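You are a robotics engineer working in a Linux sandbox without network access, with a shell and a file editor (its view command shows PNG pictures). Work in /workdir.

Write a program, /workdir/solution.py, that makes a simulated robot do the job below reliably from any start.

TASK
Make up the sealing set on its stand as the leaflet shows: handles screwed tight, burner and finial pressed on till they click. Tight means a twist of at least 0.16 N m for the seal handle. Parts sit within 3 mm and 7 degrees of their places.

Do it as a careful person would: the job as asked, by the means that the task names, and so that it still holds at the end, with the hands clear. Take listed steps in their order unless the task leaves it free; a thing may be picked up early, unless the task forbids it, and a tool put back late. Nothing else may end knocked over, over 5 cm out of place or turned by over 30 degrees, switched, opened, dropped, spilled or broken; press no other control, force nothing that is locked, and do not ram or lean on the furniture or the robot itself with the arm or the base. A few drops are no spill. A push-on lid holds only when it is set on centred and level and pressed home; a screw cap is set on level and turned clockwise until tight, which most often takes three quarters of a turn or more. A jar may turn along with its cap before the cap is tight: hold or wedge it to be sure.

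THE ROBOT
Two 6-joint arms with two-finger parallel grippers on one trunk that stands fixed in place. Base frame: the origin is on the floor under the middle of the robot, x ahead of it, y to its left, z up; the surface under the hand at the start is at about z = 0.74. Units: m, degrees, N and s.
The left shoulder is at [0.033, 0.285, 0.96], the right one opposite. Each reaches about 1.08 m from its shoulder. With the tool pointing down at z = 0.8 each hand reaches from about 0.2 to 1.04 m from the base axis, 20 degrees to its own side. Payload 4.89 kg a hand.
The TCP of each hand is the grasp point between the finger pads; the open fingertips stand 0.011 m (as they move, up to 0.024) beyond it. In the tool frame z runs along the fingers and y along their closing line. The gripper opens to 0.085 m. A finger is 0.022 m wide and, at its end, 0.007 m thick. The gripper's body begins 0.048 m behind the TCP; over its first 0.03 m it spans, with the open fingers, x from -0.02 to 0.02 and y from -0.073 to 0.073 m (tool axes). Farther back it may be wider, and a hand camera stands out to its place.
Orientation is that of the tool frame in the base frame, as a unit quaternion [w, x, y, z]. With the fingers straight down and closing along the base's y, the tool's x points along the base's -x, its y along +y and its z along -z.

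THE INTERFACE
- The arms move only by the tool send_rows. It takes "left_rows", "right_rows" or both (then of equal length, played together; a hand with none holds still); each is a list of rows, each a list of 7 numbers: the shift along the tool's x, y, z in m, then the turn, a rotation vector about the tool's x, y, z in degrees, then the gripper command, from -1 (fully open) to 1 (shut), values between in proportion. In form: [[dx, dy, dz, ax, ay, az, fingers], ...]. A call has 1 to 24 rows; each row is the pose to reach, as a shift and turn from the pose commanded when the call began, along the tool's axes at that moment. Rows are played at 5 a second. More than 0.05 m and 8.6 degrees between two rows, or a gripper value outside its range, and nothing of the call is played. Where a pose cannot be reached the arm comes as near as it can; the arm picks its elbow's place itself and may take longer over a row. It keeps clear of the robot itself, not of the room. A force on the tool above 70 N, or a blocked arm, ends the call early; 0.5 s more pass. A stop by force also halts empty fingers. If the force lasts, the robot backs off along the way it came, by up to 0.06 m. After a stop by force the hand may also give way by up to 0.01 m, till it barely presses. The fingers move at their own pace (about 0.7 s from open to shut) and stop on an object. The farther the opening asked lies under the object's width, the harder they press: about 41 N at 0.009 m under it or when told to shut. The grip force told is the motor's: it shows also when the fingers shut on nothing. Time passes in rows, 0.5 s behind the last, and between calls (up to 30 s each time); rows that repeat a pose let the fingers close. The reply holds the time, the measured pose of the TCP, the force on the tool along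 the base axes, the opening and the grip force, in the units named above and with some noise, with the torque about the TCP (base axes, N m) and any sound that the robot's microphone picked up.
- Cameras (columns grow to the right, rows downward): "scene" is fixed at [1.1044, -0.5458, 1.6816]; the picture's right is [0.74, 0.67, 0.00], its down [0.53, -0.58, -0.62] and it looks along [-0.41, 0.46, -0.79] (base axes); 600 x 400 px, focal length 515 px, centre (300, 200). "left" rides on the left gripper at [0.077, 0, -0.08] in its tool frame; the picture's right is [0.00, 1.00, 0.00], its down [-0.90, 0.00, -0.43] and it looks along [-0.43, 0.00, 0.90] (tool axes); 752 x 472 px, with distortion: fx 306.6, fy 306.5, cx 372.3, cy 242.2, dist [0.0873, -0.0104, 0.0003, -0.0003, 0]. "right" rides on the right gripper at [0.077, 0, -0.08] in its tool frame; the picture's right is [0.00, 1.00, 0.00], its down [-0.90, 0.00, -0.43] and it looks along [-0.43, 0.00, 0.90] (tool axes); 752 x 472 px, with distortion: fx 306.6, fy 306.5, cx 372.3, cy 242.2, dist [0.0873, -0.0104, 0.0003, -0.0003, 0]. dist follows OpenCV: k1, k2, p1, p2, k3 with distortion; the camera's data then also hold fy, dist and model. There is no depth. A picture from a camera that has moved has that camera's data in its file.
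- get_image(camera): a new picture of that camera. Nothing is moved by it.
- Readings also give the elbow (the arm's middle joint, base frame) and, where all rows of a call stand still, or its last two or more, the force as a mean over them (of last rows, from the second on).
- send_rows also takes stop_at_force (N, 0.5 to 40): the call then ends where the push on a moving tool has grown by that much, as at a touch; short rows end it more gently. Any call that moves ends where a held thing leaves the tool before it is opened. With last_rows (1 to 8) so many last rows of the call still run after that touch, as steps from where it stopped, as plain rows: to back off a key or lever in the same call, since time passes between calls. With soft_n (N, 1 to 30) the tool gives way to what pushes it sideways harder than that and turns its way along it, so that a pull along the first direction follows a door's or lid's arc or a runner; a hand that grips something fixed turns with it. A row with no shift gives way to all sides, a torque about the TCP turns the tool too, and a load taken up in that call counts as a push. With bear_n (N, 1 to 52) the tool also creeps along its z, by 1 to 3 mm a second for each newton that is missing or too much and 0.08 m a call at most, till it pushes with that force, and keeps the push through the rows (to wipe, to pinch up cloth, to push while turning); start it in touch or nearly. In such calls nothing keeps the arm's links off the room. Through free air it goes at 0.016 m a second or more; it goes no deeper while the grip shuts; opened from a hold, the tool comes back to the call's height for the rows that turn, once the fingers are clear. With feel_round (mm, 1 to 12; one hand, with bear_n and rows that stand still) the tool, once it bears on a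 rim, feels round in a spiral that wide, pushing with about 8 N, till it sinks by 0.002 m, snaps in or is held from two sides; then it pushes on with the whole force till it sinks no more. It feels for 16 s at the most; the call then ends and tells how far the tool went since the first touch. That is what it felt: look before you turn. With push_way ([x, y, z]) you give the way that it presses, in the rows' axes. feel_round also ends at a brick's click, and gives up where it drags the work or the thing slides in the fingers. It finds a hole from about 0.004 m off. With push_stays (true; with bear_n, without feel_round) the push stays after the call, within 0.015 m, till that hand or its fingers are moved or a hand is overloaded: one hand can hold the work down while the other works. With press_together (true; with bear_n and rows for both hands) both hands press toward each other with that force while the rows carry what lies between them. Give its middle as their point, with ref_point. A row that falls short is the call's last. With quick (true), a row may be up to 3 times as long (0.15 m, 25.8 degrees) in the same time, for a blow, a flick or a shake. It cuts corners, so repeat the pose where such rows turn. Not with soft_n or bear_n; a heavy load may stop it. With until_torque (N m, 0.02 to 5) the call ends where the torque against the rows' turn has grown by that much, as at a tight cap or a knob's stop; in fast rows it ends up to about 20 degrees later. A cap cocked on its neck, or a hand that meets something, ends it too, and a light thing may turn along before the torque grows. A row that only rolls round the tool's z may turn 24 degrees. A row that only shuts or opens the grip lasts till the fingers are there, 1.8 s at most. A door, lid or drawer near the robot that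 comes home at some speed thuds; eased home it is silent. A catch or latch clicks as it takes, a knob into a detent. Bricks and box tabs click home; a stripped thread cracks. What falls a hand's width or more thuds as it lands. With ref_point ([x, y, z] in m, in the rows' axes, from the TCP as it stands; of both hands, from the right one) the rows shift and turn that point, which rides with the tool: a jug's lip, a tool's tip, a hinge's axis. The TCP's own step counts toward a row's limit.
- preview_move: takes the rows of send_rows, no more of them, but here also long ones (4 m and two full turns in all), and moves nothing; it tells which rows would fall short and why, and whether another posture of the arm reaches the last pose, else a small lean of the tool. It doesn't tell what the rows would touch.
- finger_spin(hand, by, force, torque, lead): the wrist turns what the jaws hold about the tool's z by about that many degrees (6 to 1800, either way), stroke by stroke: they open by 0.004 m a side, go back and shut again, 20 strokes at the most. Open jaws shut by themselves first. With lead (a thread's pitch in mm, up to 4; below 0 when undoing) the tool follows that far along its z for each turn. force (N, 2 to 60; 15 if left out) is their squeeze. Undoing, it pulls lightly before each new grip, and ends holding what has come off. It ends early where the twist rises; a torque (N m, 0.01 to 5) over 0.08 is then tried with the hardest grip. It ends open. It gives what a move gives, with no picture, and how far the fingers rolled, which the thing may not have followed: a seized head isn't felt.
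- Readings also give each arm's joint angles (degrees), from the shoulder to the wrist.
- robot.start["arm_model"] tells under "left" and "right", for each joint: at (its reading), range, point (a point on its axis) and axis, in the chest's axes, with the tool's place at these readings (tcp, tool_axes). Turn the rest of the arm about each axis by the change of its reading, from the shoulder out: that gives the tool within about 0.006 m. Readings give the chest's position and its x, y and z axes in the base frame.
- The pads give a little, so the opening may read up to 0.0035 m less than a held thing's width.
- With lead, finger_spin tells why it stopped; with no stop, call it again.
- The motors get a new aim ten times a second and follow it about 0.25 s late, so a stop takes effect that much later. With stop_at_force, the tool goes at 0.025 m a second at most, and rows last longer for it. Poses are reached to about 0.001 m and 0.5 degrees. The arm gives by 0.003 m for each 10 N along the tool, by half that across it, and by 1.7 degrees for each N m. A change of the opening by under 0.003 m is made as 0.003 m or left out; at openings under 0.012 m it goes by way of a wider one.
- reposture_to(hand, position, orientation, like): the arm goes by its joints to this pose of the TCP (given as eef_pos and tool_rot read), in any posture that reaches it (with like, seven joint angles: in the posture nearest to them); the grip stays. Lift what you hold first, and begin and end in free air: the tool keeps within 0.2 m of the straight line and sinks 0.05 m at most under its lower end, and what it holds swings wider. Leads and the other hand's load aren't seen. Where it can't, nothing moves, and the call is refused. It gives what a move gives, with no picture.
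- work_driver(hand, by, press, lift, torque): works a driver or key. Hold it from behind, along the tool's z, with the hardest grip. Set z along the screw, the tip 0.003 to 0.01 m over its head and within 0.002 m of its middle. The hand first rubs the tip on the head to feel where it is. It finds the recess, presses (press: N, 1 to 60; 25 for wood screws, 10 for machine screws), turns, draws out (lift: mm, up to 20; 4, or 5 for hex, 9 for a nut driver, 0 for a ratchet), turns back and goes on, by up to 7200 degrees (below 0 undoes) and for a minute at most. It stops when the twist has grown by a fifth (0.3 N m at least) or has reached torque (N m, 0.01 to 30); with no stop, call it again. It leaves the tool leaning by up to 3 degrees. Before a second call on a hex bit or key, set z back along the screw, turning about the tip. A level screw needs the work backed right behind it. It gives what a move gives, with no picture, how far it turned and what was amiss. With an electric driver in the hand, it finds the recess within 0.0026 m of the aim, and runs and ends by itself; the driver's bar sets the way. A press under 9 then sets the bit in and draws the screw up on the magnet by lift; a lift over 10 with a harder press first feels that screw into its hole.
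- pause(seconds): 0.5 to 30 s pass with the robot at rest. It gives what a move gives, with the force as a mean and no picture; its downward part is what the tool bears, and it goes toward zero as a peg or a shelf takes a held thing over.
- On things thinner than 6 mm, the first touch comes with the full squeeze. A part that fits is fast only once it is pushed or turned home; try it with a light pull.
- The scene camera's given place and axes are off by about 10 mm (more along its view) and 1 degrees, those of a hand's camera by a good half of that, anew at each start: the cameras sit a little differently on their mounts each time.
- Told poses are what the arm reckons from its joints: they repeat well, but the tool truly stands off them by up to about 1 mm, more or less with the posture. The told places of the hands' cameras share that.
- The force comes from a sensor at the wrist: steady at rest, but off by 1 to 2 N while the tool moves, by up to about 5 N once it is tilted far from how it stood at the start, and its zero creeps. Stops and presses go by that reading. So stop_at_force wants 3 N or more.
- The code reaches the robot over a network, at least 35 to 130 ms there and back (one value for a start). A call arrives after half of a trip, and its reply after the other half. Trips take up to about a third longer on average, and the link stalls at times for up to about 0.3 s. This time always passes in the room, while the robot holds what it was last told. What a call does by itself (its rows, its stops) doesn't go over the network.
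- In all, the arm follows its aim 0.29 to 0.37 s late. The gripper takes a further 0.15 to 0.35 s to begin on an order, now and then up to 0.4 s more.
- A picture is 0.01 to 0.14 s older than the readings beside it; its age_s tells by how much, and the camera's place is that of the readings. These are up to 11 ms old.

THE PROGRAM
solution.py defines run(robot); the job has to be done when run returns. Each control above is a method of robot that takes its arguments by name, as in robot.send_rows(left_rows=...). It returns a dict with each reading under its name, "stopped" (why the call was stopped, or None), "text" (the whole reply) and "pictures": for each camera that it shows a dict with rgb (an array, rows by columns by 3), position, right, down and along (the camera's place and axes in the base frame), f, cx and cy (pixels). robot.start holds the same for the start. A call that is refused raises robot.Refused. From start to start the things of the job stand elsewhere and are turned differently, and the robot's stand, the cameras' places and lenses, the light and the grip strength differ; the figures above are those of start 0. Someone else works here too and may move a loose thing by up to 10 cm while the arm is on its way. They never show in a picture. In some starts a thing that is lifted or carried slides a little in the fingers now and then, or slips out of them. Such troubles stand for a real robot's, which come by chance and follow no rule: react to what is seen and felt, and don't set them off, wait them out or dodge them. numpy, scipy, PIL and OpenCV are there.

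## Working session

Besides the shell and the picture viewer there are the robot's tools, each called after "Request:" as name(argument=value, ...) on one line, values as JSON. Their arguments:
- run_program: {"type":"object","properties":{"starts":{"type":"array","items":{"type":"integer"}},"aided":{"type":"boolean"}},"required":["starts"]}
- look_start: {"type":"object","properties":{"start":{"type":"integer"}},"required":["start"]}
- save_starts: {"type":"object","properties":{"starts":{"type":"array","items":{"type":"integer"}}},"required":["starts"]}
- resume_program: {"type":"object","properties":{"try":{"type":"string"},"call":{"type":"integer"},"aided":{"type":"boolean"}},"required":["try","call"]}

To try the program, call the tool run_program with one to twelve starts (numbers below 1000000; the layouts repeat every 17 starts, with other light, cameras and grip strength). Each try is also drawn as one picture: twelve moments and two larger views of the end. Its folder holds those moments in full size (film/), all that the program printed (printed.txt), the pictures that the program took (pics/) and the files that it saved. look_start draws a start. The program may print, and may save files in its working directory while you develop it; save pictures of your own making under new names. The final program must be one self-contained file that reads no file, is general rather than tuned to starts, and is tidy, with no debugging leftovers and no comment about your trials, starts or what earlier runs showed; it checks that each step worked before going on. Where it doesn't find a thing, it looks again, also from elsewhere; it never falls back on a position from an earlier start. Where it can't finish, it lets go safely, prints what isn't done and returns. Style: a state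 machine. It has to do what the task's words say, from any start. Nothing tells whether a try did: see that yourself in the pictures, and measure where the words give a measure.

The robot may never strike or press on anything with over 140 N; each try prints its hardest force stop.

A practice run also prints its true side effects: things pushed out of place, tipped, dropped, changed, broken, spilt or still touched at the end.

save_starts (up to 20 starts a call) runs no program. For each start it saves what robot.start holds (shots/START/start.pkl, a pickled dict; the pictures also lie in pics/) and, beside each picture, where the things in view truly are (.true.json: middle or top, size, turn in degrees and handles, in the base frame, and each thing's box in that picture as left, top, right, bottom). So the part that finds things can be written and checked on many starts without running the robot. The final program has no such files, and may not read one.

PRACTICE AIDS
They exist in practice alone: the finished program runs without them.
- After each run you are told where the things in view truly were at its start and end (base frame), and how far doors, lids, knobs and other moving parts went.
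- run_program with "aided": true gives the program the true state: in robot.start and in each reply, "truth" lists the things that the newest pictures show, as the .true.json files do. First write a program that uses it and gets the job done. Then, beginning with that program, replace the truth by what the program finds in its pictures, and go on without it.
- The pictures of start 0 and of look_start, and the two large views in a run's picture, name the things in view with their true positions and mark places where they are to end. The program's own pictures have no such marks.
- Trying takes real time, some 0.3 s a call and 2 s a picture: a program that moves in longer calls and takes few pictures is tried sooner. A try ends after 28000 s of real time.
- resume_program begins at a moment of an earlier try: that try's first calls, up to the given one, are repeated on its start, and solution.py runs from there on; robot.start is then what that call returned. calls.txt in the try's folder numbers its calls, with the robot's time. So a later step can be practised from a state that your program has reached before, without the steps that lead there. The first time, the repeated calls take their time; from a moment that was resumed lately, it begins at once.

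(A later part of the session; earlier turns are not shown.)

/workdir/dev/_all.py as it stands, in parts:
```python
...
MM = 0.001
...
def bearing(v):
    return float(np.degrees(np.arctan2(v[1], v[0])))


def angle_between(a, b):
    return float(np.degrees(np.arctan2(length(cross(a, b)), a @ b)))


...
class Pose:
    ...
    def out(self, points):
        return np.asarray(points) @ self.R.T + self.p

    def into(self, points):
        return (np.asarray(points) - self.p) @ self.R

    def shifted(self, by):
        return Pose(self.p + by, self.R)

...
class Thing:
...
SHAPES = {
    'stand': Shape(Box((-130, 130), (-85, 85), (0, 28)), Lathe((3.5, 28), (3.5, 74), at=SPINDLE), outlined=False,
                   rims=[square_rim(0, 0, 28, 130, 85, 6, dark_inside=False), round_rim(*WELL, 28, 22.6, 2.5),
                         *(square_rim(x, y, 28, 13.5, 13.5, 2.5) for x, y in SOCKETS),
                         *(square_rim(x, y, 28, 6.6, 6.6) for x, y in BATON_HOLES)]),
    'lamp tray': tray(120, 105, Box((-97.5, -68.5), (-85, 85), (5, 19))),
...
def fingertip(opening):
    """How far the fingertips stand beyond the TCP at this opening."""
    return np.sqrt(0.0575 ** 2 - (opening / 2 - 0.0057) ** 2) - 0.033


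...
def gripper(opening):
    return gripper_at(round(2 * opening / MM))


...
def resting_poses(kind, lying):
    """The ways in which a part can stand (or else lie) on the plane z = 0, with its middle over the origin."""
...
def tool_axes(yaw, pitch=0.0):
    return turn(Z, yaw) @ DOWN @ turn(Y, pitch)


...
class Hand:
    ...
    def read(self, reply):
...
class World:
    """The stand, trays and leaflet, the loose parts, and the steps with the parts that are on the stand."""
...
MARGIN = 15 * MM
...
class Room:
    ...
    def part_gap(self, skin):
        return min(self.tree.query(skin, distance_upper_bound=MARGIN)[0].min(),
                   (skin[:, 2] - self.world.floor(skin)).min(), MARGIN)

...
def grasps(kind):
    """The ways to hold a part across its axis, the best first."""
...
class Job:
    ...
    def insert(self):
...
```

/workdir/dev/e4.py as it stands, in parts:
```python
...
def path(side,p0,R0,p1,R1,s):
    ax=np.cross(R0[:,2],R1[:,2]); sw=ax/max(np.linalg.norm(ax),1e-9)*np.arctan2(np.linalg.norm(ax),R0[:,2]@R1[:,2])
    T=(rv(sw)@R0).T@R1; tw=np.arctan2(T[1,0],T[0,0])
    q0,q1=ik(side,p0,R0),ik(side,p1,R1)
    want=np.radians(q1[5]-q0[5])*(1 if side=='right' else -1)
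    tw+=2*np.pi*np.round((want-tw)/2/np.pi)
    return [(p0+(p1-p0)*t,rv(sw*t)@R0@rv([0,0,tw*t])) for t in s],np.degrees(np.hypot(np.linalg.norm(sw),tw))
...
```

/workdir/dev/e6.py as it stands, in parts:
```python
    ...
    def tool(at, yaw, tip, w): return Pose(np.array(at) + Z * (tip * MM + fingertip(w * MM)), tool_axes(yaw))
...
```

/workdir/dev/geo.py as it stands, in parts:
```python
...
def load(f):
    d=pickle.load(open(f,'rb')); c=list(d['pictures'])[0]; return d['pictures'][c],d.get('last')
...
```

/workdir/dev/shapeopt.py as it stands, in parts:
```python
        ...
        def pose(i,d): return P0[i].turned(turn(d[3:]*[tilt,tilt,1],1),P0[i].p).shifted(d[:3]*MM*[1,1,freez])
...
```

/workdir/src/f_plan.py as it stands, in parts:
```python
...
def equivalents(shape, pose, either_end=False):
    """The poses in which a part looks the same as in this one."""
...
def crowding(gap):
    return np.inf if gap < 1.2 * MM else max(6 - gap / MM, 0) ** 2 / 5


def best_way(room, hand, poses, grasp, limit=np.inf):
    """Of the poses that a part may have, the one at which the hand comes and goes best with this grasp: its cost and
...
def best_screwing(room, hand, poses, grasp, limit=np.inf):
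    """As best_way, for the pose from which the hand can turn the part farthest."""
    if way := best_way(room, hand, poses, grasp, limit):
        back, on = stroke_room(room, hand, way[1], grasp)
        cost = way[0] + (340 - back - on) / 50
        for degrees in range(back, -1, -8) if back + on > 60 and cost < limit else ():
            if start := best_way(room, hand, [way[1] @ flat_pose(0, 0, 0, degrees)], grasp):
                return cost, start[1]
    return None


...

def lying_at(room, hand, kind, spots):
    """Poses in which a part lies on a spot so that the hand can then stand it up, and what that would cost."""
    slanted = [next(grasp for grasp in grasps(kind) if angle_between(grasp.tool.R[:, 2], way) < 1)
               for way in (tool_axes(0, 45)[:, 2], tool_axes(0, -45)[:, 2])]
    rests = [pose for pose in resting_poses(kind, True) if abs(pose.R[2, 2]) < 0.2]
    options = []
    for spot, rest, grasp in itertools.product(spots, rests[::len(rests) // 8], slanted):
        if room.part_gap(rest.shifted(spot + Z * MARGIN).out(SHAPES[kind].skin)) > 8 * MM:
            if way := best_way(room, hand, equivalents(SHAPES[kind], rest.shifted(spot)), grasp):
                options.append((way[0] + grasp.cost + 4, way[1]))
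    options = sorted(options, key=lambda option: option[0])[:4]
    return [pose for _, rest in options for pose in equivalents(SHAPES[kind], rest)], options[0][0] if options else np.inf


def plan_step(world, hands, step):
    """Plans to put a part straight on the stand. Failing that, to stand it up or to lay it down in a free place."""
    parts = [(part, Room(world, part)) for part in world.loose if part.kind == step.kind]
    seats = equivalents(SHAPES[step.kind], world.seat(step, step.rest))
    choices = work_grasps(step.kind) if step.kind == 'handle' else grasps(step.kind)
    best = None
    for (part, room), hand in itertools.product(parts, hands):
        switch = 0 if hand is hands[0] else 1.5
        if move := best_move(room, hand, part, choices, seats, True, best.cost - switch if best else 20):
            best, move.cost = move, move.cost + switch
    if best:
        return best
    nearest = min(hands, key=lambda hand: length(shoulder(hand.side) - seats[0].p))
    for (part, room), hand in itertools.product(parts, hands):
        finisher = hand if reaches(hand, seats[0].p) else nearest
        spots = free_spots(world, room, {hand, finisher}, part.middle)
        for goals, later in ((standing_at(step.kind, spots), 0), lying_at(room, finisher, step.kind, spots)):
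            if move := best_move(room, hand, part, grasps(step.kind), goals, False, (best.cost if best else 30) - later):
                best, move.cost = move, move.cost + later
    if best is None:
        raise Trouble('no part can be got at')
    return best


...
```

```bash
cd /workdir && cat src/c_view.py
```

```text
# ---------------------------------------------------------------- the gripper

OPEN = 0.085
CAMERA_AXES = np.array([[0, 1, 0], [-0.9028, 0, -0.4301], [-0.4301, 0, 0.9028]]).T


def fingertip(opening):
    """How far the fingertips stand beyond the TCP at this opening."""
    return np.sqrt(0.0575 ** 2 - (opening / 2 - 0.0057) ** 2) - 0.033


class Gripper:
    """The hand at one opening, as convex prisms: a span along x and an outline in (y, distance behind the TCP)."""

    def __init__(self, opening):
        pad, tip = opening / 2 / MM, -fingertip(opening) / MM
        elbow, top = max(pad + 34, 68), 72 + opening / MM / 4
        fingers = [(11, [(pad, tip), (pad + 7.3, tip), (pad + 7.3, tip + 38), (pad, tip + 38)]),
                   (11.5, [(pad + 7, tip + 6), (pad + 13.5, tip + 6), (pad + 34, tip + 45), (pad + 7, tip + 45)]),
                   (14, [(pad + 1, tip + 38), (pad + 31, tip + 38), (pad + 35, tip + 47), (elbow, top),
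                         (pad + 1, top)]),
                   (20, [(pad + 1, tip + 60), (pad + 22, tip + 60), (45, 90), (10, 90)])]
        prisms = [((-x, x), np.multiply(outline, (side, 1))[::side]) for x, outline in fingers for side in (-1, 1)]
        self.finger_count = len(prisms)
        blocks = [((-21, 21), 30, 47, 80), ((-41, 41), 45, 94, 130), ((-58, -20), 18, 80, 127),
                  ((-30, 30), elbow + 4, top - 4, 100), ((30, 103), 21, 80, 130)]
        prisms += [(x, np.array([(-y, near), (y, near), (y, far), (-y, far)])) for x, y, near, far in blocks]
        planes, self.hulls = [], []
        for (left, right), outline in prisms:
            normals = unit(np.roll(outline, -1, 0) - outline)[:, ::-1] * [1, -1]
            planes.append([(-1, 0, 0, left), (1, 0, 0, -right),
                           *((0, n[0], -n[1], -n @ corner) for n, corner in zip(normals, outline))])
            self.hulls.append(np.array([(x, y, -behind) for x in (left, right) for y, behind in outline]) * MM)
        self.planes = (np.vstack(planes) * [1, 1, 1, MM]).astype(np.float32)
        self.firsts = np.cumsum([0] + [len(each) for each in planes[:-1]])
        self.corners = np.vstack(self.hulls)

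    def distance(self, points):
        """The least distance of any of the points (tool frame) from the hand."""
        if not len(points):
            return np.inf
        beyond = self.planes[:, :3] @ points.T.astype(np.float32) + self.planes[:, 3:]
        return float(min(part.max(axis=0).min() for part in np.split(beyond, self.firsts[1:])))


@cache
def gripper_at(half_millimetres):
    return Gripper(half_millimetres * MM / 2)


def gripper(opening):
    return gripper_at(round(2 * opening / MM))


# ---------------------------------------------------------------- pictures

class Camera:
    """What a camera's pictures share: its error of place (mm) and turn (degrees), and the stand's colour in them."""

    def __init__(self, in_tool=None):
        self.in_tool, self.mount, self.wood = in_tool, np.zeros(6), np.array([220.0, 188, 138])


class View:
    def __init__(self, picture, camera, opening=OPEN):
        self.image, self.camera, self.opening = picture['rgb'], camera, opening
        axes = np.c_[picture['right'], picture['down'], picture['along']]
        self.told = Pose(picture['position'], Rotation.from_matrix(axes).as_matrix())
        self.focal = np.array([picture['f'], picture.get('fy', picture['f'])])
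        self.centre = np.array([picture['cx'], picture['cy']]) - 0.5
        self.distortion = picture.get('dist', np.zeros(5))
        self.tool = None if camera.in_tool is None else self.told @ camera.in_tool.inverse()
        self.carried = []
        self.update()

    def mounted(self, mount):
        return self.told @ Pose(mount[:3] * MM, turn(mount[3:], 1))

    def update(self):
        """Takes over the camera's present mount error, and masks the hand."""
        self.pose = self.mounted(self.camera.mount)
        self.free = np.ones(self.image.shape[:2], np.uint8)
        if self.tool is not None:
            hand = gripper(self.opening)
            for hull in hand.hulls[:hand.finger_count + 1]:
                self.fill(self.free, self.tool.out(hull), 0)
        self.free = cv2.erode(self.free, np.ones((9, 9), np.uint8), borderValue=0)

    @cached_property
    def rgb(self):
        return self.image.astype(np.float32)

    @cached_property
    def materials(self):
        """For each material, where the picture has its colour. Colours are taken relative to the stand's wood."""
        smooth = cv2.GaussianBlur(self.rgb, (0, 0), 0.8) + 10
        red, green, blue = np.log(smooth / (self.camera.wood + 10)).transpose(2, 0, 1).astype(np.float32)
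        warm, cool = red - green, blue - green
        contrast = cv2.morphologyEx(green, cv2.MORPH_GRADIENT, np.ones((11, 11), np.uint8))
        masks = {'red': (warm > 0.35) & (cool > -0.3 * warm),
                 'copper': (warm > 0.27) & (cool < -0.25 * warm) & (cool > -1.5 * warm),
                 'brass': (cool < -0.36) & (warm < 0.28) & (warm > -0.15),
                 'green': (warm < -0.13) & (cool < 0.05),
                 'blue': (cool > 0.27) & (red < -0.4),
                 'dark wood': (red < -0.7) & (np.abs(warm) < 0.2) & (np.abs(cool - 0.07) < 0.2),
                 'steel': (warm < 0.04) & (np.abs(cool - 0.21) < 0.15) & (contrast > 0.22)}
        return {name: mask.astype(np.uint8) * 255 for name, mask in masks.items()}

    @cached_property
    def grain(self):
        """The direction of the edge at each pixel as a doubled angle, of length 1 where the edge is clear."""
        light = np.log(cv2.GaussianBlur(self.rgb, (0, 0), 1.0) + 40)
        gx, gy = (cv2.Sobel(light, cv2.CV_32F, *way, scale=1 / 8) for way in ((1, 0), (0, 1)))
        doubled = np.dstack([(gx * gx - gy * gy).mean(axis=2), (2 * gx * gy).mean(axis=2)])
        return doubled / ((gx * gx + gy * gy).mean(axis=2, keepdims=True) + 0.015 ** 2) * self.free[..., None]

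    def project(self, points, pose=None):
        local = (pose or self.pose).into(points)
        depth = np.maximum(local[..., 2], 1e-4)
        x, y = np.clip(local[..., 0] / depth, -2, 2), np.clip(local[..., 1] / depth, -1.4, 1.4)
        k1, k2, p1, p2, k3 = self.distortion
        r2 = x * x + y * y
        gain = 1 + r2 * (k1 + r2 * (k2 + r2 * k3))
        bent = [x * gain + 2 * p1 * x * y + p2 * (r2 + 2 * x * x), y * gain + p1 * (r2 + 2 * y * y) + 2 * p2 * x * y]
        return np.stack(bent, axis=-1) * self.focal + self.centre

    def fill(self, image, points, value):
        corners = np.round(self.project(points) * 16).astype(np.int32)
        cv2.fillConvexPoly(image, cv2.convexHull(corners), value, shift=4)

    def sample(self, pixels, image=None, method=cv2.INTER_LINEAR):
        """Values at pixel positions of any array shape; zero outside the picture."""
        image = self.rgb if image is None else image
        flat = pixels.reshape(-1, 2)
        padded = np.zeros((len(flat) // 1024 + 1, 1024, 2), np.float32)
        padded.reshape(-1, 2)[:len(flat)] = flat
        values = cv2.remap(image, padded, None, method).reshape(-1, *image.shape[2:])
        return values[:len(flat)].reshape(pixels.shape[:-1] + image.shape[2:])

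    def shows(self, pixels):
        return self.sample(pixels, self.free, cv2.INTER_NEAREST) > 0

    def visible(self, thing, points, others):
        """Which of a thing's points neither the fingers, the thing itself nor other things hide."""
        pixels = self.project(points)
        if thing in self.carried:
            seen = ((pixels > 4) & (pixels < np.subtract(self.image.shape[1::-1], 5))).all(axis=1)
        else:
            seen = self.shows(pixels)
        eye = self.pose.p
        seen &= ~thing.hides(points, eye, -0.3 * MM)
        for other in self.before(thing, others):
            seen &= ~other.hides(points + unit(eye - points) * 2 * MM, eye, 0.8 * MM)
        return seen

    def before(self, thing, others):
        """The things that may stand between the camera and a thing."""
        eye, way = self.pose.p, thing.middle - self.pose.p
        return [other for other in [*others, *self.carried] if other is not thing
                and length(other.middle - eye - way * np.clip((other.middle - eye) @ way / (way @ way), 0, 1))
                < other.shape.size + thing.shape.size]


@dataclass
class Trace:
    """Edge points of a model and where a picture shows them, along their normals."""
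    view: View
    points: np.ndarray
    normals: np.ndarray
    found: np.ndarray
    weights: np.ndarray

    def misses(self, pose, camera=None):
        return ((self.view.project(pose.out(self.points), camera) - self.found) * self.normals).sum(axis=1)


def trace(view, thing, others, reach):
    """Looks for each visible edge point of the thing within reach pixels across the edge."""
    points, tangents, is_rim = thing.edges(view.pose.p)
    seen = view.visible(thing, points, others)
    points, tangents, is_rim = points[seen], tangents[seen], is_rim[seen]
    pixels = view.project(points)
    along = view.project(points + 0.1 * MM * tangents) - pixels
    normals = unit(along)[:, ::-1] * [-1, 1]
    offsets = np.arange(-reach - 1.5, reach + 1.6, 0.5)
    across = pixels[:, None] + offsets[:, None] * normals[:, None]
    strips = [view.sample(across + side * unit(along)[:, None], method=cv2.INTER_CUBIC) for side in (-1, 0, 1)]
    profile = sum(strips) / 3
    change = (profile[:, 2:] - profile[:, :-2]) * 100 / (profile[:, 1:-1].mean(axis=2, keepdims=True) + 40)
    slope = np.where(is_rim[:, None], change.mean(axis=2), np.sqrt((change ** 2).mean(axis=2)))
    before, here, after = slope[:, :-2], slope[:, 1:-1], slope[:, 2:]
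    offsets = offsets[2:-2]
    peaks = np.where((here >= before) & (here > after), np.maximum(here, 0), 0)
    best = np.argmax(np.sqrt(peaks) * np.exp(-0.5 * (offsets / reach) ** 2), axis=1)
    before, here, after, peak = (values[np.arange(len(best)), best] for values in (before, here, after, peaks))
    shift = offsets[best] + np.clip(0.25 * (before - after) / np.minimum(before - 2 * here + after, -1e-6), -0.3, 0.3)
    weights = np.clip((peak - 1.2) / 3, 0, 1)
    return Trace(view, thing.pose.into(points), normals, pixels + shift[:, None] * normals, weights)


def support(traces, pose, within=1.0):
    """The share of the visible edge points that the pictures bear out, and their number."""
    agree = np.concatenate([np.sqrt(t.weights) * (np.abs(t.misses(pose)) < within) for t in traces])
    return float(agree.sum() / max(len(agree), 1)), len(agree)


def fit(thing, views, others, shift_mm, turn_degrees, reaches=(6, 3, 1.5), axes=np.eye(3)):
    """Moves the thing onto its edges in the pictures and returns their support. shift_mm and turn_degrees tell how
    uncertain its pose is along and about each of the axes."""
    first, pivot = thing.pose, thing.middle
    scales = np.r_[np.multiply(shift_mm, MM), turn_degrees]
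    free = np.flatnonzero(scales)
    change = np.zeros(6)

    def posed(values):
        amounts = values * scales
        return first.turned(turn(axes @ amounts[3:], 1), pivot).shifted(axes @ amounts[:3])

    for reach in reaches:
        traces = [trace(view, thing, others, reach) for view in views]
        traces = [t for t in traces if len(t.points)]
        if not traces:
            return 0.0, 0

        def misses(values):
            pose = posed(values)
            return np.concatenate([t.misses(pose) for t in traces])

        now = misses(change)
        slopes = np.stack([(misses(change + 1e-3 * np.eye(6)[k]) - now) * 1e3 for k in free], axis=1)
        trust = np.concatenate([t.weights for t in traces])
        step = np.zeros(len(free))
        for width in np.geomspace(reach, max(reach / 4, 0.4), 6):
            weighted = slopes.T * trust / (1 + ((now + slopes @ step) / width) ** 2) ** 2
            step = -np.linalg.solve(weighted @ slopes + np.eye(len(free)), weighted @ now + change[free])
        change[free] += step
        thing.pose = posed(change)
    return support(traces, thing.pose)


def calibrate(stand, views):
    """Finds the stand's pose and a camera's mount error together, from several of its pictures."""
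    camera = views[0].camera
    start = np.r_[stand.pose.p[:2] / MM, TABLE_Z / MM, bearing(stand.pose.R[:, 0]), np.zeros(6)]
    spread = np.array([30, 30, 0.02, 10, 8, 8, 10, 1, 1, 1])
    traces = []
    for view in views:
        single = stand.at(stand.pose)
        match(single, [view], 30 * MM, 6)
        share, count = fit(single, [view], [], (20, 20, 20), (1.5, 1.5, 5), (8, 5, 3, 2))
        if share > 0.6 and count > 100:
            traces.append(trace(view, single, [], 2))
    if len(traces) < 3:
        return False

    def misses(values, width):
        pose = flat_pose(*values[:3] * MM, values[3])
        return np.concatenate([t.misses(pose, t.view.mounted(values[4:])) * t.weights for t in traces]
                              + [(values - start) / spread * width])

    best = start
    for width, reach in ((1.0, 2.5), (0.3, 1.5), (0.3, 1.5)):
        best = least_squares(misses, best, args=(width,), loss='soft_l1', f_scale=width, x_scale=spread).x
        camera.mount, stand.pose = best[4:], flat_pose(*best[:3] * MM, best[3])
        for view in views:
            view.update()
        traces = [trace(view, stand, [], reach) for view in views]
    bare = stand.pose.out(np.array(list(itertools.product(range(-120, 60, 10), (-20, -5, 10), [28]))) * MM)
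    colours = [view.sample(pixels[view.shows(pixels)]) for view in views for pixels in [view.project(bare)]]
    camera.wood = np.median(np.vstack(colours), axis=0)
    return support(traces, stand.pose, 0.6)[0] > 0.6


def align(view, stand):
    """Corrects the pose of the fixed camera by where it shows the stand."""
    seen = stand.at(stand.pose)
    match(seen, [view], 0.06, 6)
    if fit(seen, [view], [], (15, 15, 15), (1, 1, 1), (4, 3, 2, 1.5))[0] > 0.4:
        view.pose = stand.pose @ seen.pose.inverse() @ view.pose


@cache
def pattern(kind, cell):
    """The stand's brightness or a tray's orange rim as seen from above, and the height of that pattern."""
    half_x, half_y = SHAPES[kind].high[:2] / MM
    x, y = np.meshgrid(*(np.arange(-count, count + 1) * cell / MM
                         for count in np.round((np.array([half_x, half_y]) + 10) * MM / cell)))
    inset = np.minimum(half_x - np.abs(x), half_y - np.abs(y))
    if kind != 'stand':
        return np.exp(-0.5 * ((inset - 3) / 3.5) ** 2).astype(np.float32), 11 * MM
    light = np.where(inset > 0, 1, 0.55)
    for holes, half in ((SOCKETS, 13.5), (BATON_HOLES, 6.6)):
        for hole_x, hole_y in holes:
            light[(np.abs(x - hole_x) < half) & (np.abs(y - hole_y) < half)] = 0
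    light[np.hypot(x - WELL[0], y - WELL[1]) < 22.6] = 0.1
    return light.astype(np.float32), STAND_HEIGHT


def from_above(view, kind, grid, cell):
    """What pattern() stands for, at the points of a level grid, and which of them the picture shows."""
    pixels = view.project(grid)
    shown = view.shows(pixels)
    red, _, blue = np.log(view.sample(pixels, cv2.GaussianBlur(view.rgb, (0, 0), 0.8)) + 30).transpose(2, 0, 1)
    if kind == 'stand':
        return blue, shown
    width = 2 * int(9 * MM / cell) + 1
    return np.minimum(cv2.morphologyEx(red - blue, cv2.MORPH_TOPHAT, np.ones((width, width), np.uint8)), 0.25), shown


def match(thing, views, within, degrees, cell=3 * MM):
    """Moves the stand or a tray to where its pattern best matches the pictures, near its present pose. Returns how
    well it does."""
    template, height = pattern(thing.kind, cell)
    rows, columns = template.shape
    margin = int(within / cell)
    half = int(np.hypot(rows, columns) / 2 + 1.42 * margin) + 2
    grid = np.stack(np.meshgrid(*[np.arange(-half, half + 1) * cell] * 2, [height]), axis=-1)[:, :, 0]
    values, shown = map(np.array, zip(*(from_above(view, thing.kind, thing.pose.out(grid), cell) for view in views)))
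    if not shown.any():
        return 0.0
    above = ((values * shown).sum(axis=0) / np.maximum(shown.sum(axis=0), 1)).astype(np.float32)
    above[~shown.any(axis=0)] = np.percentile(values[shown], 70)
    size = np.array([columns, rows]) + 2 * margin
    best = (-1.0, thing.pose)
    for yaw in np.arange(-degrees, degrees + 0.1, 3):
        R = turn(Z, yaw)
        warp = np.c_[R[:2, :2], half - R[:2, :2] @ (size - 1) / 2]
        turned = cv2.warpAffine(above, warp, size, flags=cv2.INTER_LINEAR | cv2.WARP_INVERSE_MAP)
        _, score, _, spot = cv2.minMaxLoc(cv2.matchTemplate(turned, template, cv2.TM_CCOEFF_NORMED))
        if score > best[0]:
            best = score, thing.pose @ Pose(R @ np.r_[np.subtract(spot, margin) * cell, 0], R)
    thing.pose = best[1]
    return best[0]


def match_leaflet(leaflet, views, within, degrees):
    """Moves the leaflet to where the pictures are brightest just inside its border and darkest just outside."""
    points, tangents = (each[::3] for each in leaflet.shape.rims[0][:2])
    inside, outside = (points + gap * MM * np.cross(Z, tangents) for gap in (-7, 7))
    shifts = grid_of(np.zeros(3), within, 6 * MM)[:, None]
    best = (-np.inf, leaflet.pose)
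    for yaw in np.arange(-degrees, degrees + 0.1, 2):
        pose = leaflet.pose.turned(turn(Z, yaw), leaflet.pose.p)
        score = 0
        for view in views:
            light = np.log(cv2.GaussianBlur(view.rgb[..., 2], (0, 0), 1.5) + 30)
            pixels = [view.project(pose.out(border) + shifts) for border in (inside, outside)]
            step = np.clip(view.sample(pixels[0], light) - view.sample(pixels[1], light), -0.25, 0.25)
            score = score + (step * view.shows(pixels[0]) * view.shows(pixels[1])).sum(axis=1)
        if score.max() > best[0]:
            best = score.max(), pose.shifted(shifts[score.argmax(), 0])
    leaflet.pose = best[1]


@cache
def resting_poses(kind, lying):
    """The ways in which a part can stand (or else lie) on the plane z = 0, with its middle over the origin."""
    shape = SHAPES[kind]
    poses = []
    for tilt in shape.tilts[1:] if lying else (0,):
        if tilt % 180:
            yaws = np.arange(0, 180 if shape.reversible else 360, 180 / round(shape.size / MM * 0.7))
        else:
            yaws = np.arange(0, 90, 10) if shape.square else (0,)
        for yaw in yaws:
            R = turn(Z, yaw) @ turn(Y, tilt)
            poses.append(Pose(-(R @ shape.middle) * [1, 1, 0] - (shape.skin @ R[2]).min() * Z, R))
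    return poses


def coloured(view, points, material):
    """For points in space: whether the picture shows each, and how much it has the material's colour there."""
    pixels = view.project(points)
    shown = view.shows(pixels)
    return shown, view.sample(pixels, view.materials[material]) / 255 * shown


def guesses(kind, views, spots, lying):
    """Poses of a part on the spots at which the pictures have its colour and its outline, the best first."""
    shape, poses, found = SHAPES[kind], resting_poses(kind, lying), []

    def with_colour(among, points, share):
        shown, colour = np.sum([coloured(view, among[:, None] + points, shape.material) for view in views], axis=0)
        return among[colour.sum(axis=1) > share * np.maximum(shown.sum(axis=1), len(points))]

    heights = {round(pose.out(shape.middle)[2], 3) for pose in poses}
    spots = with_colour(spots, np.outer(list(heights), Z), 0.15)
    for pose in poses:
        likely = with_colour(spots, pose.out(np.outer([0.25, 0.5, 0.75], Z * shape.height)), 0.5)
        tiles = np.floor(likely / (40 * MM)) @ [1e6, 1e3, 1]
        for tile in np.unique(tiles):
            near = likely[tiles == tile]
            thing = Thing(kind, pose.shifted(near.mean(axis=0)))
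            score, count = 0, 0
            for view in views:
                if view.shows(view.project(thing.middle)):
                    points, tangents, _ = (each[::2] for each in thing.edges(view.pose.p))
                    dx, dy = unit(view.project(points + 0.1 * MM * tangents) - view.project(points)).T
                    grain = view.sample(view.project(points + (near - near.mean(axis=0))[:, None]), view.grain)
                    score = score + (grain * np.c_[dy * dy - dx * dx, -2 * dx * dy]).sum(axis=2).mean(axis=1)
                    count += 1
            if count and score.max() > 0.2 * count:
                found.append((score.max() / (count + 0.3), thing.at(pose.shifted(near[score.argmax()]))))
    found.sort(key=lambda entry: -entry[0])
    return found


def likeness(thing, views, others):
    """How well the pictures bear out a part, by its edges and its colour: from 0 to 1, or None if they hide it."""
    traces = [trace(view, thing, others, 1.5) for view in views]
    whole = len(thing.edges(views[0].pose.p)[0])
    traces = [t for t in traces if len(t.points) > 0.3 * whole]
    if not traces:
        return None
    inner = thing.inside
    colours = []
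    for t in traces:
        open_to_view = ~np.any([other.hides(inner, t.view.pose.p, MM) for other in t.view.before(thing, others)], 0)
        shown, colour = coloured(t.view, inner, thing.shape.material)
        colours.append(colour[shown & open_to_view])
    colours = np.concatenate(colours)
    return support(traces, thing.pose)[0] * min(colours.sum() / max(len(colours), 1) / 0.7, 1)


def fit_held(part, held, view, others):
    """The part's pose in the tool's frame as the picture shows it. One picture tells a shift along the fingers badly
    from one across them, so the part is taken to have slid along them unless that leaves a clearly worse fit."""
    view.carried = [part]
    axes, turns = view.tool.R, part.shape.square
    part.pose = view.tool @ held
    best = fit(part, [view], others, (0.1, 0.5, 3), (0.3, 0.1, 0.7 * turns), axes=axes)[0] + 0.15, part.pose
    if best[0] < 0.85:
        for slide, degrees in itertools.product((0, 5, 10, 15), (0, -10, 10, -20, 20)):
            part.pose = (view.tool @ held).turned(turn(axes[:, 1], degrees), view.tool.p).shifted(-Z * slide * MM)
            share, count = fit(part, [view], others, (1, 0.5, 4), (0.3, 5, 0.7 * turns), (8, 4, 2.5, 1.5), axes)
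            if share > best[0] and count > 30:
                best = share, part.pose
    part.pose = best[1]
    return view.tool.inverse() @ part.pose
```

```bash
cd /workdir && cat > dev/t_lie.py <<'EOF'
import sys; sys.path.insert(0,'/workdir/dev')
from lib import *
Wd=pickle.load(open('dev/worlds.pkl','rb'))
class H:
    def __init__(s,side): s.side=side
def world(s):
    W=World()
    for k,p,R in Wd[s]:
        t=Thing(k,Pose(p,R))
        if isinstance(t.shape,Part): W.loose.append(t)
        else: W.fixtures[k]=t
    return W
if __name__=='__main__':
    gs=grasps('handle')
    for g in gs:
        pitch=angle_between(g.tool.R[:,2],-Z)
        tip=g.tool.out(Z*fingertip(g.width))*1000
        if 29<pitch<61 and g.cost<4: print('%.1f'%g.cost, 'p%.0f'%pitch, g.tool.R[0,2]>0, tip, g.opening*1000)
    for s in Wd:
        W=world(s)
        print(s,[(np.round(W.fixtures['seal tray'].pose.into(p.middle)*1000),round(p.tilt),round(bearing(p.axis))) for p in W.loose if p.kind=='handle'])
EOF
python dev/t_lie.py | head -120
```

```text
1.1 p30 False [-6.  0. 40.] 36.699999999999996
1.1 p30 True [ 6.  0. 40.] 36.699999999999996
1.2 p60 False [-9.  0. 46.] 36.699999999999996
1.2 p60 True [ 9.  0. 46.] 36.699999999999996
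1.2 p60 False [-6.  0. 46.] 36.699999999999996
1.2 p60 True [ 6.  0. 46.] 36.699999999999996
1.2 p45 False [-12.   0.  38.] 36.699999999999996
1.2 p45 True [12.  0. 38.] 36.699999999999996
1.2 p45 False [-9.  0. 42.] 36.699999999999996
1.2 p45 False [-6.  0. 44.] 36.699999999999996
1.2 p45 True [ 6.  0. 44.] 36.699999999999996
1.2 p45 True [ 9.  0. 42.] 36.699999999999996
1.2 p60 False [-12.   0.  44.] 36.699999999999996
1.2 p60 True [12.  0. 44.] 36.699999999999996
1.2 p60 False [-9.  0. 44.] 36.699999999999996
1.2 p60 True [ 9.  0. 44.] 36.699999999999996
1.3 p60 False [-6.  0. 48.] 36.699999999999996
1.3 p60 True [ 6.  0. 48.] 36.699999999999996
1.3 p60 False [-12.   0.  42.] 36.699999999999996
1.3 p60 True [12.  0. 42.] 36.699999999999996
1.3 p30 False [-9.  0. 34.] 36.699999999999996
1.3 p30 True [ 9.  0. 34.] 36.699999999999996
1.3 p30 False [-9.  0. 36.] 36.699999999999996
1.3 p30 True [ 9.  0. 36.] 36.699999999999996
1.4 p45 False [-6.  0. 46.] 36.699999999999996
1.4 p45 True [ 6.  0. 46.] 36.699999999999996
1.4 p30 False [-6.  0. 42.] 36.699999999999996
1.4 p30 True [ 6.  0. 42.] 36.699999999999996
1.5 p30 False [-6.  0. 38.] 36.699999999999996
1.5 p30 True [ 6.  0. 38.] 36.699999999999996
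1.5 p45 False [-9.  0. 40.] 36.699999999999996
1.5 p45 True [ 9.  0. 40.] 36.699999999999996
1.5 p45 False [-12.   0.  40.] 36.699999999999996
1.5 p45 True [12.  0. 40.] 36.699999999999996
1.5 p30 False [-12.   0.  32.] 36.699999999999996
1.5 p30 True [12.  0. 32.] 36.699999999999996
1.5 p60 False [-12.   0.  46.] 36.699999999999996
1.5 p60 True [12.  0. 46.] 36.699999999999996
1.6 p60 False [-6.  0. 44.] 36.699999999999996
1.6 p60 True [ 6.  0. 44.] 36.699999999999996
1.6 p60 False [-9.  0. 42.] 36.699999999999996
1.6 p60 True [ 9.  0. 42.] 36.699999999999996
1.6 p60 False [-9.  0. 48.] 36.699999999999996
1.6 p60 True [ 9.  0. 48.] 36.699999999999996
1.6 p30 False [-9.  0. 32.] 36.699999999999996
1.6 p30 True [ 9.  0. 32.] 36.699999999999996
1.6 p60 False [-12.   0.  40.] 36.699999999999996
1.6 p60 True [12.  0. 40.] 36.699999999999996
1.6 p45 False [-12.   0.  36.] 36.699999999999996
1.6 p45 True [12.  0. 36.] 36.699999999999996
1.6 p45 False [-6.  0. 42.] 36.699999999999996
1.6 p45 True [ 6.  0. 42.] 36.699999999999996
1.6 p30 False [-9.  0. 38.] 36.699999999999996
1.6 p30 True [ 9.  0. 38.] 36.699999999999996
1.6 p45 False [-9.  0. 44.] 36.699999999999996
1.6 p45 True [ 9.  0. 44.] 36.699999999999996
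1.7 p60 False [-6.  0. 50.] 36.699999999999996
1.7 p60 True [ 6.  0. 50.] 36.699999999999996
1.7 p30 False [-3.  0. 50.] 36.699999999999996
1.7 p30 True [ 3.  0. 50.] 36.699999999999996
1.7 p30 False [-3.  0. 48.] 36.699999999999996
1.7 p30 True [ 3.  0. 48.] 36.699999999999996
1.7 p30 False [-6.  0. 44.] 36.699999999999996
1.7 p30 True [ 6.  0. 44.] 36.699999999999996
1.7 p45 False [-6.  0. 48.] 36.699999999999996
1.7 p45 True [ 6.  0. 48.] 36.699999999999996
1.7 p45 False [-9.  0. 38.] 36.699999999999996
1.7 p45 True [ 9.  0. 38.] 36.699999999999996
1.8 p30 False [-3.  0. 46.] 36.699999999999996
1.8 p30 True [ 3.  0. 46.] 36.699999999999996
1.8 p30 False [-6.  0. 36.] 36.699999999999996
1.8 p30 True [ 6.  0. 36.] 36.699999999999996
1.8 p45 False [-12.   0.  42.] 36.699999999999996
1.8 p45 True [12.  0. 42.] 36.699999999999996
1.8 p30 False [-3.  0. 44.] 36.699999999999996
1.8 p30 True [ 3.  0. 44.] 36.699999999999996
1.8 p30 False [-12.   0.  34.] 36.699999999999996
1.8 p30 True [12.  0. 34.] 36.699999999999996
1.9 p30 False [-3.  0. 42.] 36.699999999999996
1.9 p30 True [ 3.  0. 42.] 36.699999999999996
1.9 p45 False [-12.   0.  34.] 36.699999999999996
1.9 p45 True [12.  0. 34.] 36.699999999999996
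1.9 p45 False [-6.  0. 40.] 36.699999999999996
1.9 p45 True [ 6.  0. 40.] 36.699999999999996
1.9 p60 False [-6.  0. 42.] 36.699999999999996
1.9 p60 True [ 6.  0. 42.] 36.699999999999996
1.9 p60 False [-9.  0. 40.] 36.699999999999996
1.9 p60 True [ 9.  0. 40.] 36.699999999999996
1.9 p60 False [-12.   0.  38.] 36.699999999999996
1.9 p60 True [12.  0. 38.] 36.699999999999996
1.9 p60 False [-12.   0.  48.] 36.699999999999996
1.9 p60 True [12.  0. 48.] 36.699999999999996
2.0 p30 False [-9.  0. 40.] 36.699999999999996
2.0 p30 True [ 9.  0. 40.] 36.699999999999996
2.0 p60 False [-9.  0. 50.] 36.699999999999996
2.0 p60 True [ 9.  0. 50.] 36.699999999999996
2.0 p60 False [-3.  0. 52.] 36.699999999999996
2.0 p60 True [ 3.  0. 52.] 36.699999999999996
2.0 p45 False [-9.  0. 46.] 36.699999999999996
2.0 p45 True [ 9.  0. 46.] 36.699999999999996
2.0 p30 False [-3.  0. 40.] 36.699999999999996
2.0 p30 True [ 3.  0. 40.] 36.699999999999996
2.0 p30 False [-6.  0. 46.] 36.699999999999996
2.0 p30 True [ 6.  0. 46.] 36.699999999999996
2.0 p45 False [-3.  0. 50.] 36.699999999999996
2.0 p45 True [ 3.  0. 50.] 36.699999999999996
2.0 p60 False [-3.  0. 44.] 36.699999999999996
2.0 p60 True [ 3.  0. 44.] 36.699999999999996
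2.0 p45 False [-9.  0. 36.] 36.699999999999996
2.0 p45 True [ 9.  0. 36.] 36.699999999999996
2.0 p45 False [-3.  0. 52.] 36.699999999999996
2.0 p45 True [ 3.  0. 52.] 36.699999999999996
2.1 p60 False [-6.  0. 52.] 36.699999999999996
2.1 p60 True [ 6.  0. 52.] 36.699999999999996
2.1 p45 False [-6.  0. 50.] 36.699999999999996
2.1 p45 True [ 6.  0. 50.] 36.699999999999996
2.1 p60 False [-3.  0. 46.] 36.699999999999996
2.1 p60 True [ 3.  0. 46.] 36.699999999999996
2.1 p60 False [-3.  0. 54.] 36.699999999999996
2.1 p60 True [ 3.  0. 54.] 36.699999999999996Traceback (most recent call last):
  File "/workdir/dev/t_lie.py", line 18, in <module>
    if 29<pitch<61 and g.cost<4: print('%.1f'%g.cost, 'p%.0f'%pitch, g.tool.R[0,2]>0, tip, g.opening*1000)
                                 ~~~~~^^^^^^^^^^^^^^^^^^^^^^^^^^^^^^^^^^^^^^^^^^^^^^^^^^^^^^^^^^^^^^^^^^^^
BrokenPipeError: [Errno 32] Broken pipe
```

```bash
cd /workdir && python - <<'EOF'
import re
p='src/f_plan.py'; s=open(p).read()
old=s[s.index('def lying_at('):s.index('def plan_step(')]
new='''@cache
def slanted_grasps(kind):
    """For either side of the camera, the best grasp at 45 degrees that also clears the floor under the lying part."""
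    def cost(grasp):
        corners = grasp.tool.out(gripper(grasp.width).corners)
        return grasp.cost + crowding(SHAPES[kind].high[0] - (corners[:, 0] * np.sign(grasp.tool.R[0, 2])).max())
    return [min((grasp for grasp in grasps(kind) if angle_between(grasp.tool.R[:, 2], way) < 1), key=cost)
            for way in (tool_axes(0, 45)[:, 2], tool_axes(0, -45)[:, 2])]


def lying_at(room, hand, kind, spots):
    """Poses in which a part lies on a spot so that the hand can then stand it up, and what that would cost."""
    shape, options = SHAPES[kind], []
    rests = [pose for pose in resting_poses(kind, True) if abs(pose.R[2, 2]) < 0.2]
    for spot, rest, grasp in itertools.product(spots, rests[::len(rests) // 8], slanted_grasps(kind)):
        if room.part_gap(rest.shifted(spot + Z * MARGIN).out(shape.skin)) > 8 * MM:
            if way := best_way(room, hand, equivalents(shape, rest.shifted(spot)), grasp):
                options.append((way[0] + grasp.cost + 6, way[1]))
    options = sorted(options, key=lambda option: option[0])[:4]
    return [pose for _, rest in options for pose in equivalents(shape, rest)], options[0][0] if options else np.inf


'''
s=s.replace(old,new)
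s=s.replace("cost = way[0] + (340 - back - on) / 50","cost = way[0] + 600 / max(back + on, 1) - 1.7")
open(p,'w').write(s)
EOF
cat > dev/t_lie2.py <<'EOF'
import sys; sys.path.insert(0,'/workdir/dev')
from t_lie import *
for s in Wd:
    W=world(s)
    print(s,[(np.round(W.fixtures['seal tray'].pose.into(p.middle)*1000)[:2].tolist(),round(p.tilt),round(bearing(p.axis))) for p in W.loose if p.kind=='handle'], np.round(W.fixtures['seal tray'].pose.p*1000), round(bearing(W.fixtures['seal tray'].pose.R[:,0])))
for g in slanted_grasps('handle'): print(g.cost, g.tool.out(Z*fingertip(g.width))*1000)
EOF
python dev/t_lie2.py; (python dev/t_plan.py 2 4 8 9 | tr '|' '\n' | grep -E "handle|arc|^ ?[0-9]+ |press" > /tmp/a.txt & python dev/t_plan.py 0 1 5 6 | tr '|' '\n' | grep -E "handle|arc|^ ?[0-9]+ |press" > /tmp/b.txt; wait); cat /tmp/a.txt /tmp/b.txt
```

```text
0 [([-68.0, -60.0], 0, 0), ([-68.0, -0.0], 0, 0), ([-85.0, 59.0], 86, 85)] [ 722. -292.  741.] -3
1 [([-67.0, 61.0], 0, 0), ([-68.0, -60.0], 0, 0), ([-106.0, 117.0], 86, 17)] [ 677. -369.  740.] 1
2 [([-68.0, -60.0], 0, 0), ([-68.0, -0.0], 0, 0), ([-82.0, 58.0], 84, 85)] [ 667. -301.  740.] -13
4 [([-68.0, -61.0], 0, 0), ([-68.0, -1.0], 0, 0), ([-60.0, 80.0], 86, 165)] [ 673. -365.  740.] -10
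5 [([-68.0, 60.0], 0, 0), ([-68.0, -60.0], 0, 0), ([-90.0, -10.0], 86, -86)] [ 821. -291.  740.] 11
6 [([-68.0, -60.0], 0, 0), ([-68.0, -0.0], 0, 0), ([-68.0, 80.0], 86, -20)] [ 702. -294.  740.] -11
8 [([-67.0, 59.0], 0, 0), ([-68.0, -60.0], 0, 0), ([88.0, 118.0], 86, 15)] [780. -15. 740.] 15
9 [([-68.0, -60.0], 0, 0), ([-68.0, -0.0], 0, 0), ([-46.0, 67.0], 86, -14)] [800. -93. 741.] 11
11 [([-68.0, -60.0], 0, 0), ([-58.0, 50.0], 86, -112), ([-43.0, -4.0], 86, 37)] [ 688. -295.  740.] 0
12 [([-68.0, 59.0], 0, 0), ([-67.0, -60.0], 0, 0), ([-21.0, -11.0], 86, 0)] [ 704. -282.  740.] -9
14 [([-68.0, 59.0], 0, 0), ([-68.0, 0.0], 0, 0), ([-68.0, -60.0], 0, 0)] [ 747. -333.  740.] 0
16 [([-68.0, -61.0], 0, 0), ([-68.0, -0.0], 0, 0), ([-87.0, 55.0], 86, 94)] [ 752. -178.  740.] 12
3.1567045433840177 [ 0.  0. 40.]
3.1567045433840177 [ 0.  0. 40.]
 2 84s die 1:r c3.9 p0 tip0,18 o4.5 7s 
 handle 1:r c0.1 p0 tip0,45 o3.7 0s 
 handle 2:r c0.1 p0 tip0,45 o3.7 0s 
 handle 3:r c16.1 p90 tip3,52 o4.5 ASIDE tilt86 25s 
 handle 3:r c10.1 p45 tip3,52 o4.5 ASIDE tilt0 6s 
 handle 3:r c0.2 p0 tip0,45 o3.7 0s 
 4 87s die 1:r c3.9 p0 tip0,18 o4.5 6s 
 handle 1:r c0.2 p0 tip0,45 o3.7 0s 
 handle 2:r c0.1 p0 tip0,45 o3.7 0s 
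 handle 3:r c18.2 p90 tip-3,60 o4.5 ASIDE tilt86 36s 
 handle 3:r c10.4 p45 tip3,52 o4.5 ASIDE tilt0 8s 
 handle 3:r c0.1 p0 tip0,45 o3.7 0s 
 8 74s die 1:l c5.5 p0 tip0,18 o4.5 27s 
 handle 1:l c0.1 p0 tip0,45 o3.7 0s 
 handle 2:l c0.1 p0 tip0,45 o3.7 0s 
 handle 3:l c18.3 p90 tip3,52 o4.5 ASIDE tilt86 6s 
 handle 3:l c10.1 p45 tip3,52 o4.5 ASIDE tilt0 8s 
 handle 3:l c0.1 p0 tip0,45 o3.7 0s 
 9 115s die 1:r c3.9 p0 tip0,18 o4.5 4s 
 handle 1:l c0.1 p0 tip0,45 o3.7 0s 
 handle 2:l c1.0 p0 tip0,45 o3.7 0s 
 handle 3:r c14.6 p90 tip3,50 o4.5 ASIDE tilt86 7s 
 handle 3:l c10.5 p45 tip0,40 o4.5 ASIDE tilt0 7s 
 handle 3:l c0.1 p0 tip0,45 o3.7 0s 
 0 59s die 1:r c3.8 p0 tip0,18 o4.5 5s 
 handle 1:r c0.5 p0 tip0,45 o3.7 0s 
 handle 2:r c0.1 p0 tip0,45 o3.7 0s 
 handle 3:r c14.5 p45 tip0,50 o4.5 ASIDE tilt0 13s 
 handle 3:l c1.7 p0 tip0,45 o3.7 0s 
 1 58s die 1:r c3.9 p0 tip0,18 o4.5 3s 
 handle 1:r c0.1 p0 tip0,45 o3.7 0s 
 handle 2:r c0.1 p0 tip0,45 o3.7 0s 
 handle 3:r c18.1 p90 tip3,52 o4.5 ASIDE tilt86 13s 
 handle 3:r c10.1 p45 tip3,52 o4.5 ASIDE tilt0 6s 
 handle 3:r c0.2 p0 tip0,45 o3.7 0s 
 press r 0.0 c1.5 
 5 134s die 1:r c8.0 p15 tip3,31 o4.5 28s 
 handle 1:r c9.6 p15 tip0,48 o3.7 0s 
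 arc[0, 120] 
 handle 2:r c0.1 p0 tip0,45 o3.7 0s 
 handle 3:r c14.3 p45 tip0,50 o4.5 ASIDE tilt0 8s 
 handle 3:r c0.1 p0 tip0,45 o3.7 0s 
 6 82s die 1:r c3.9 p0 tip0,18 o4.5 7s 
 handle 1:r c0.1 p0 tip0,45 o3.7 0s 
 handle 2:r c0.1 p0 tip0,45 o3.7 0s 
 handle 3:r c13.9 p45 tip0,50 o4.5 ASIDE tilt0 26s 
 handle 3:r c0.1 p0 tip0,45 o3.7 0s 
```

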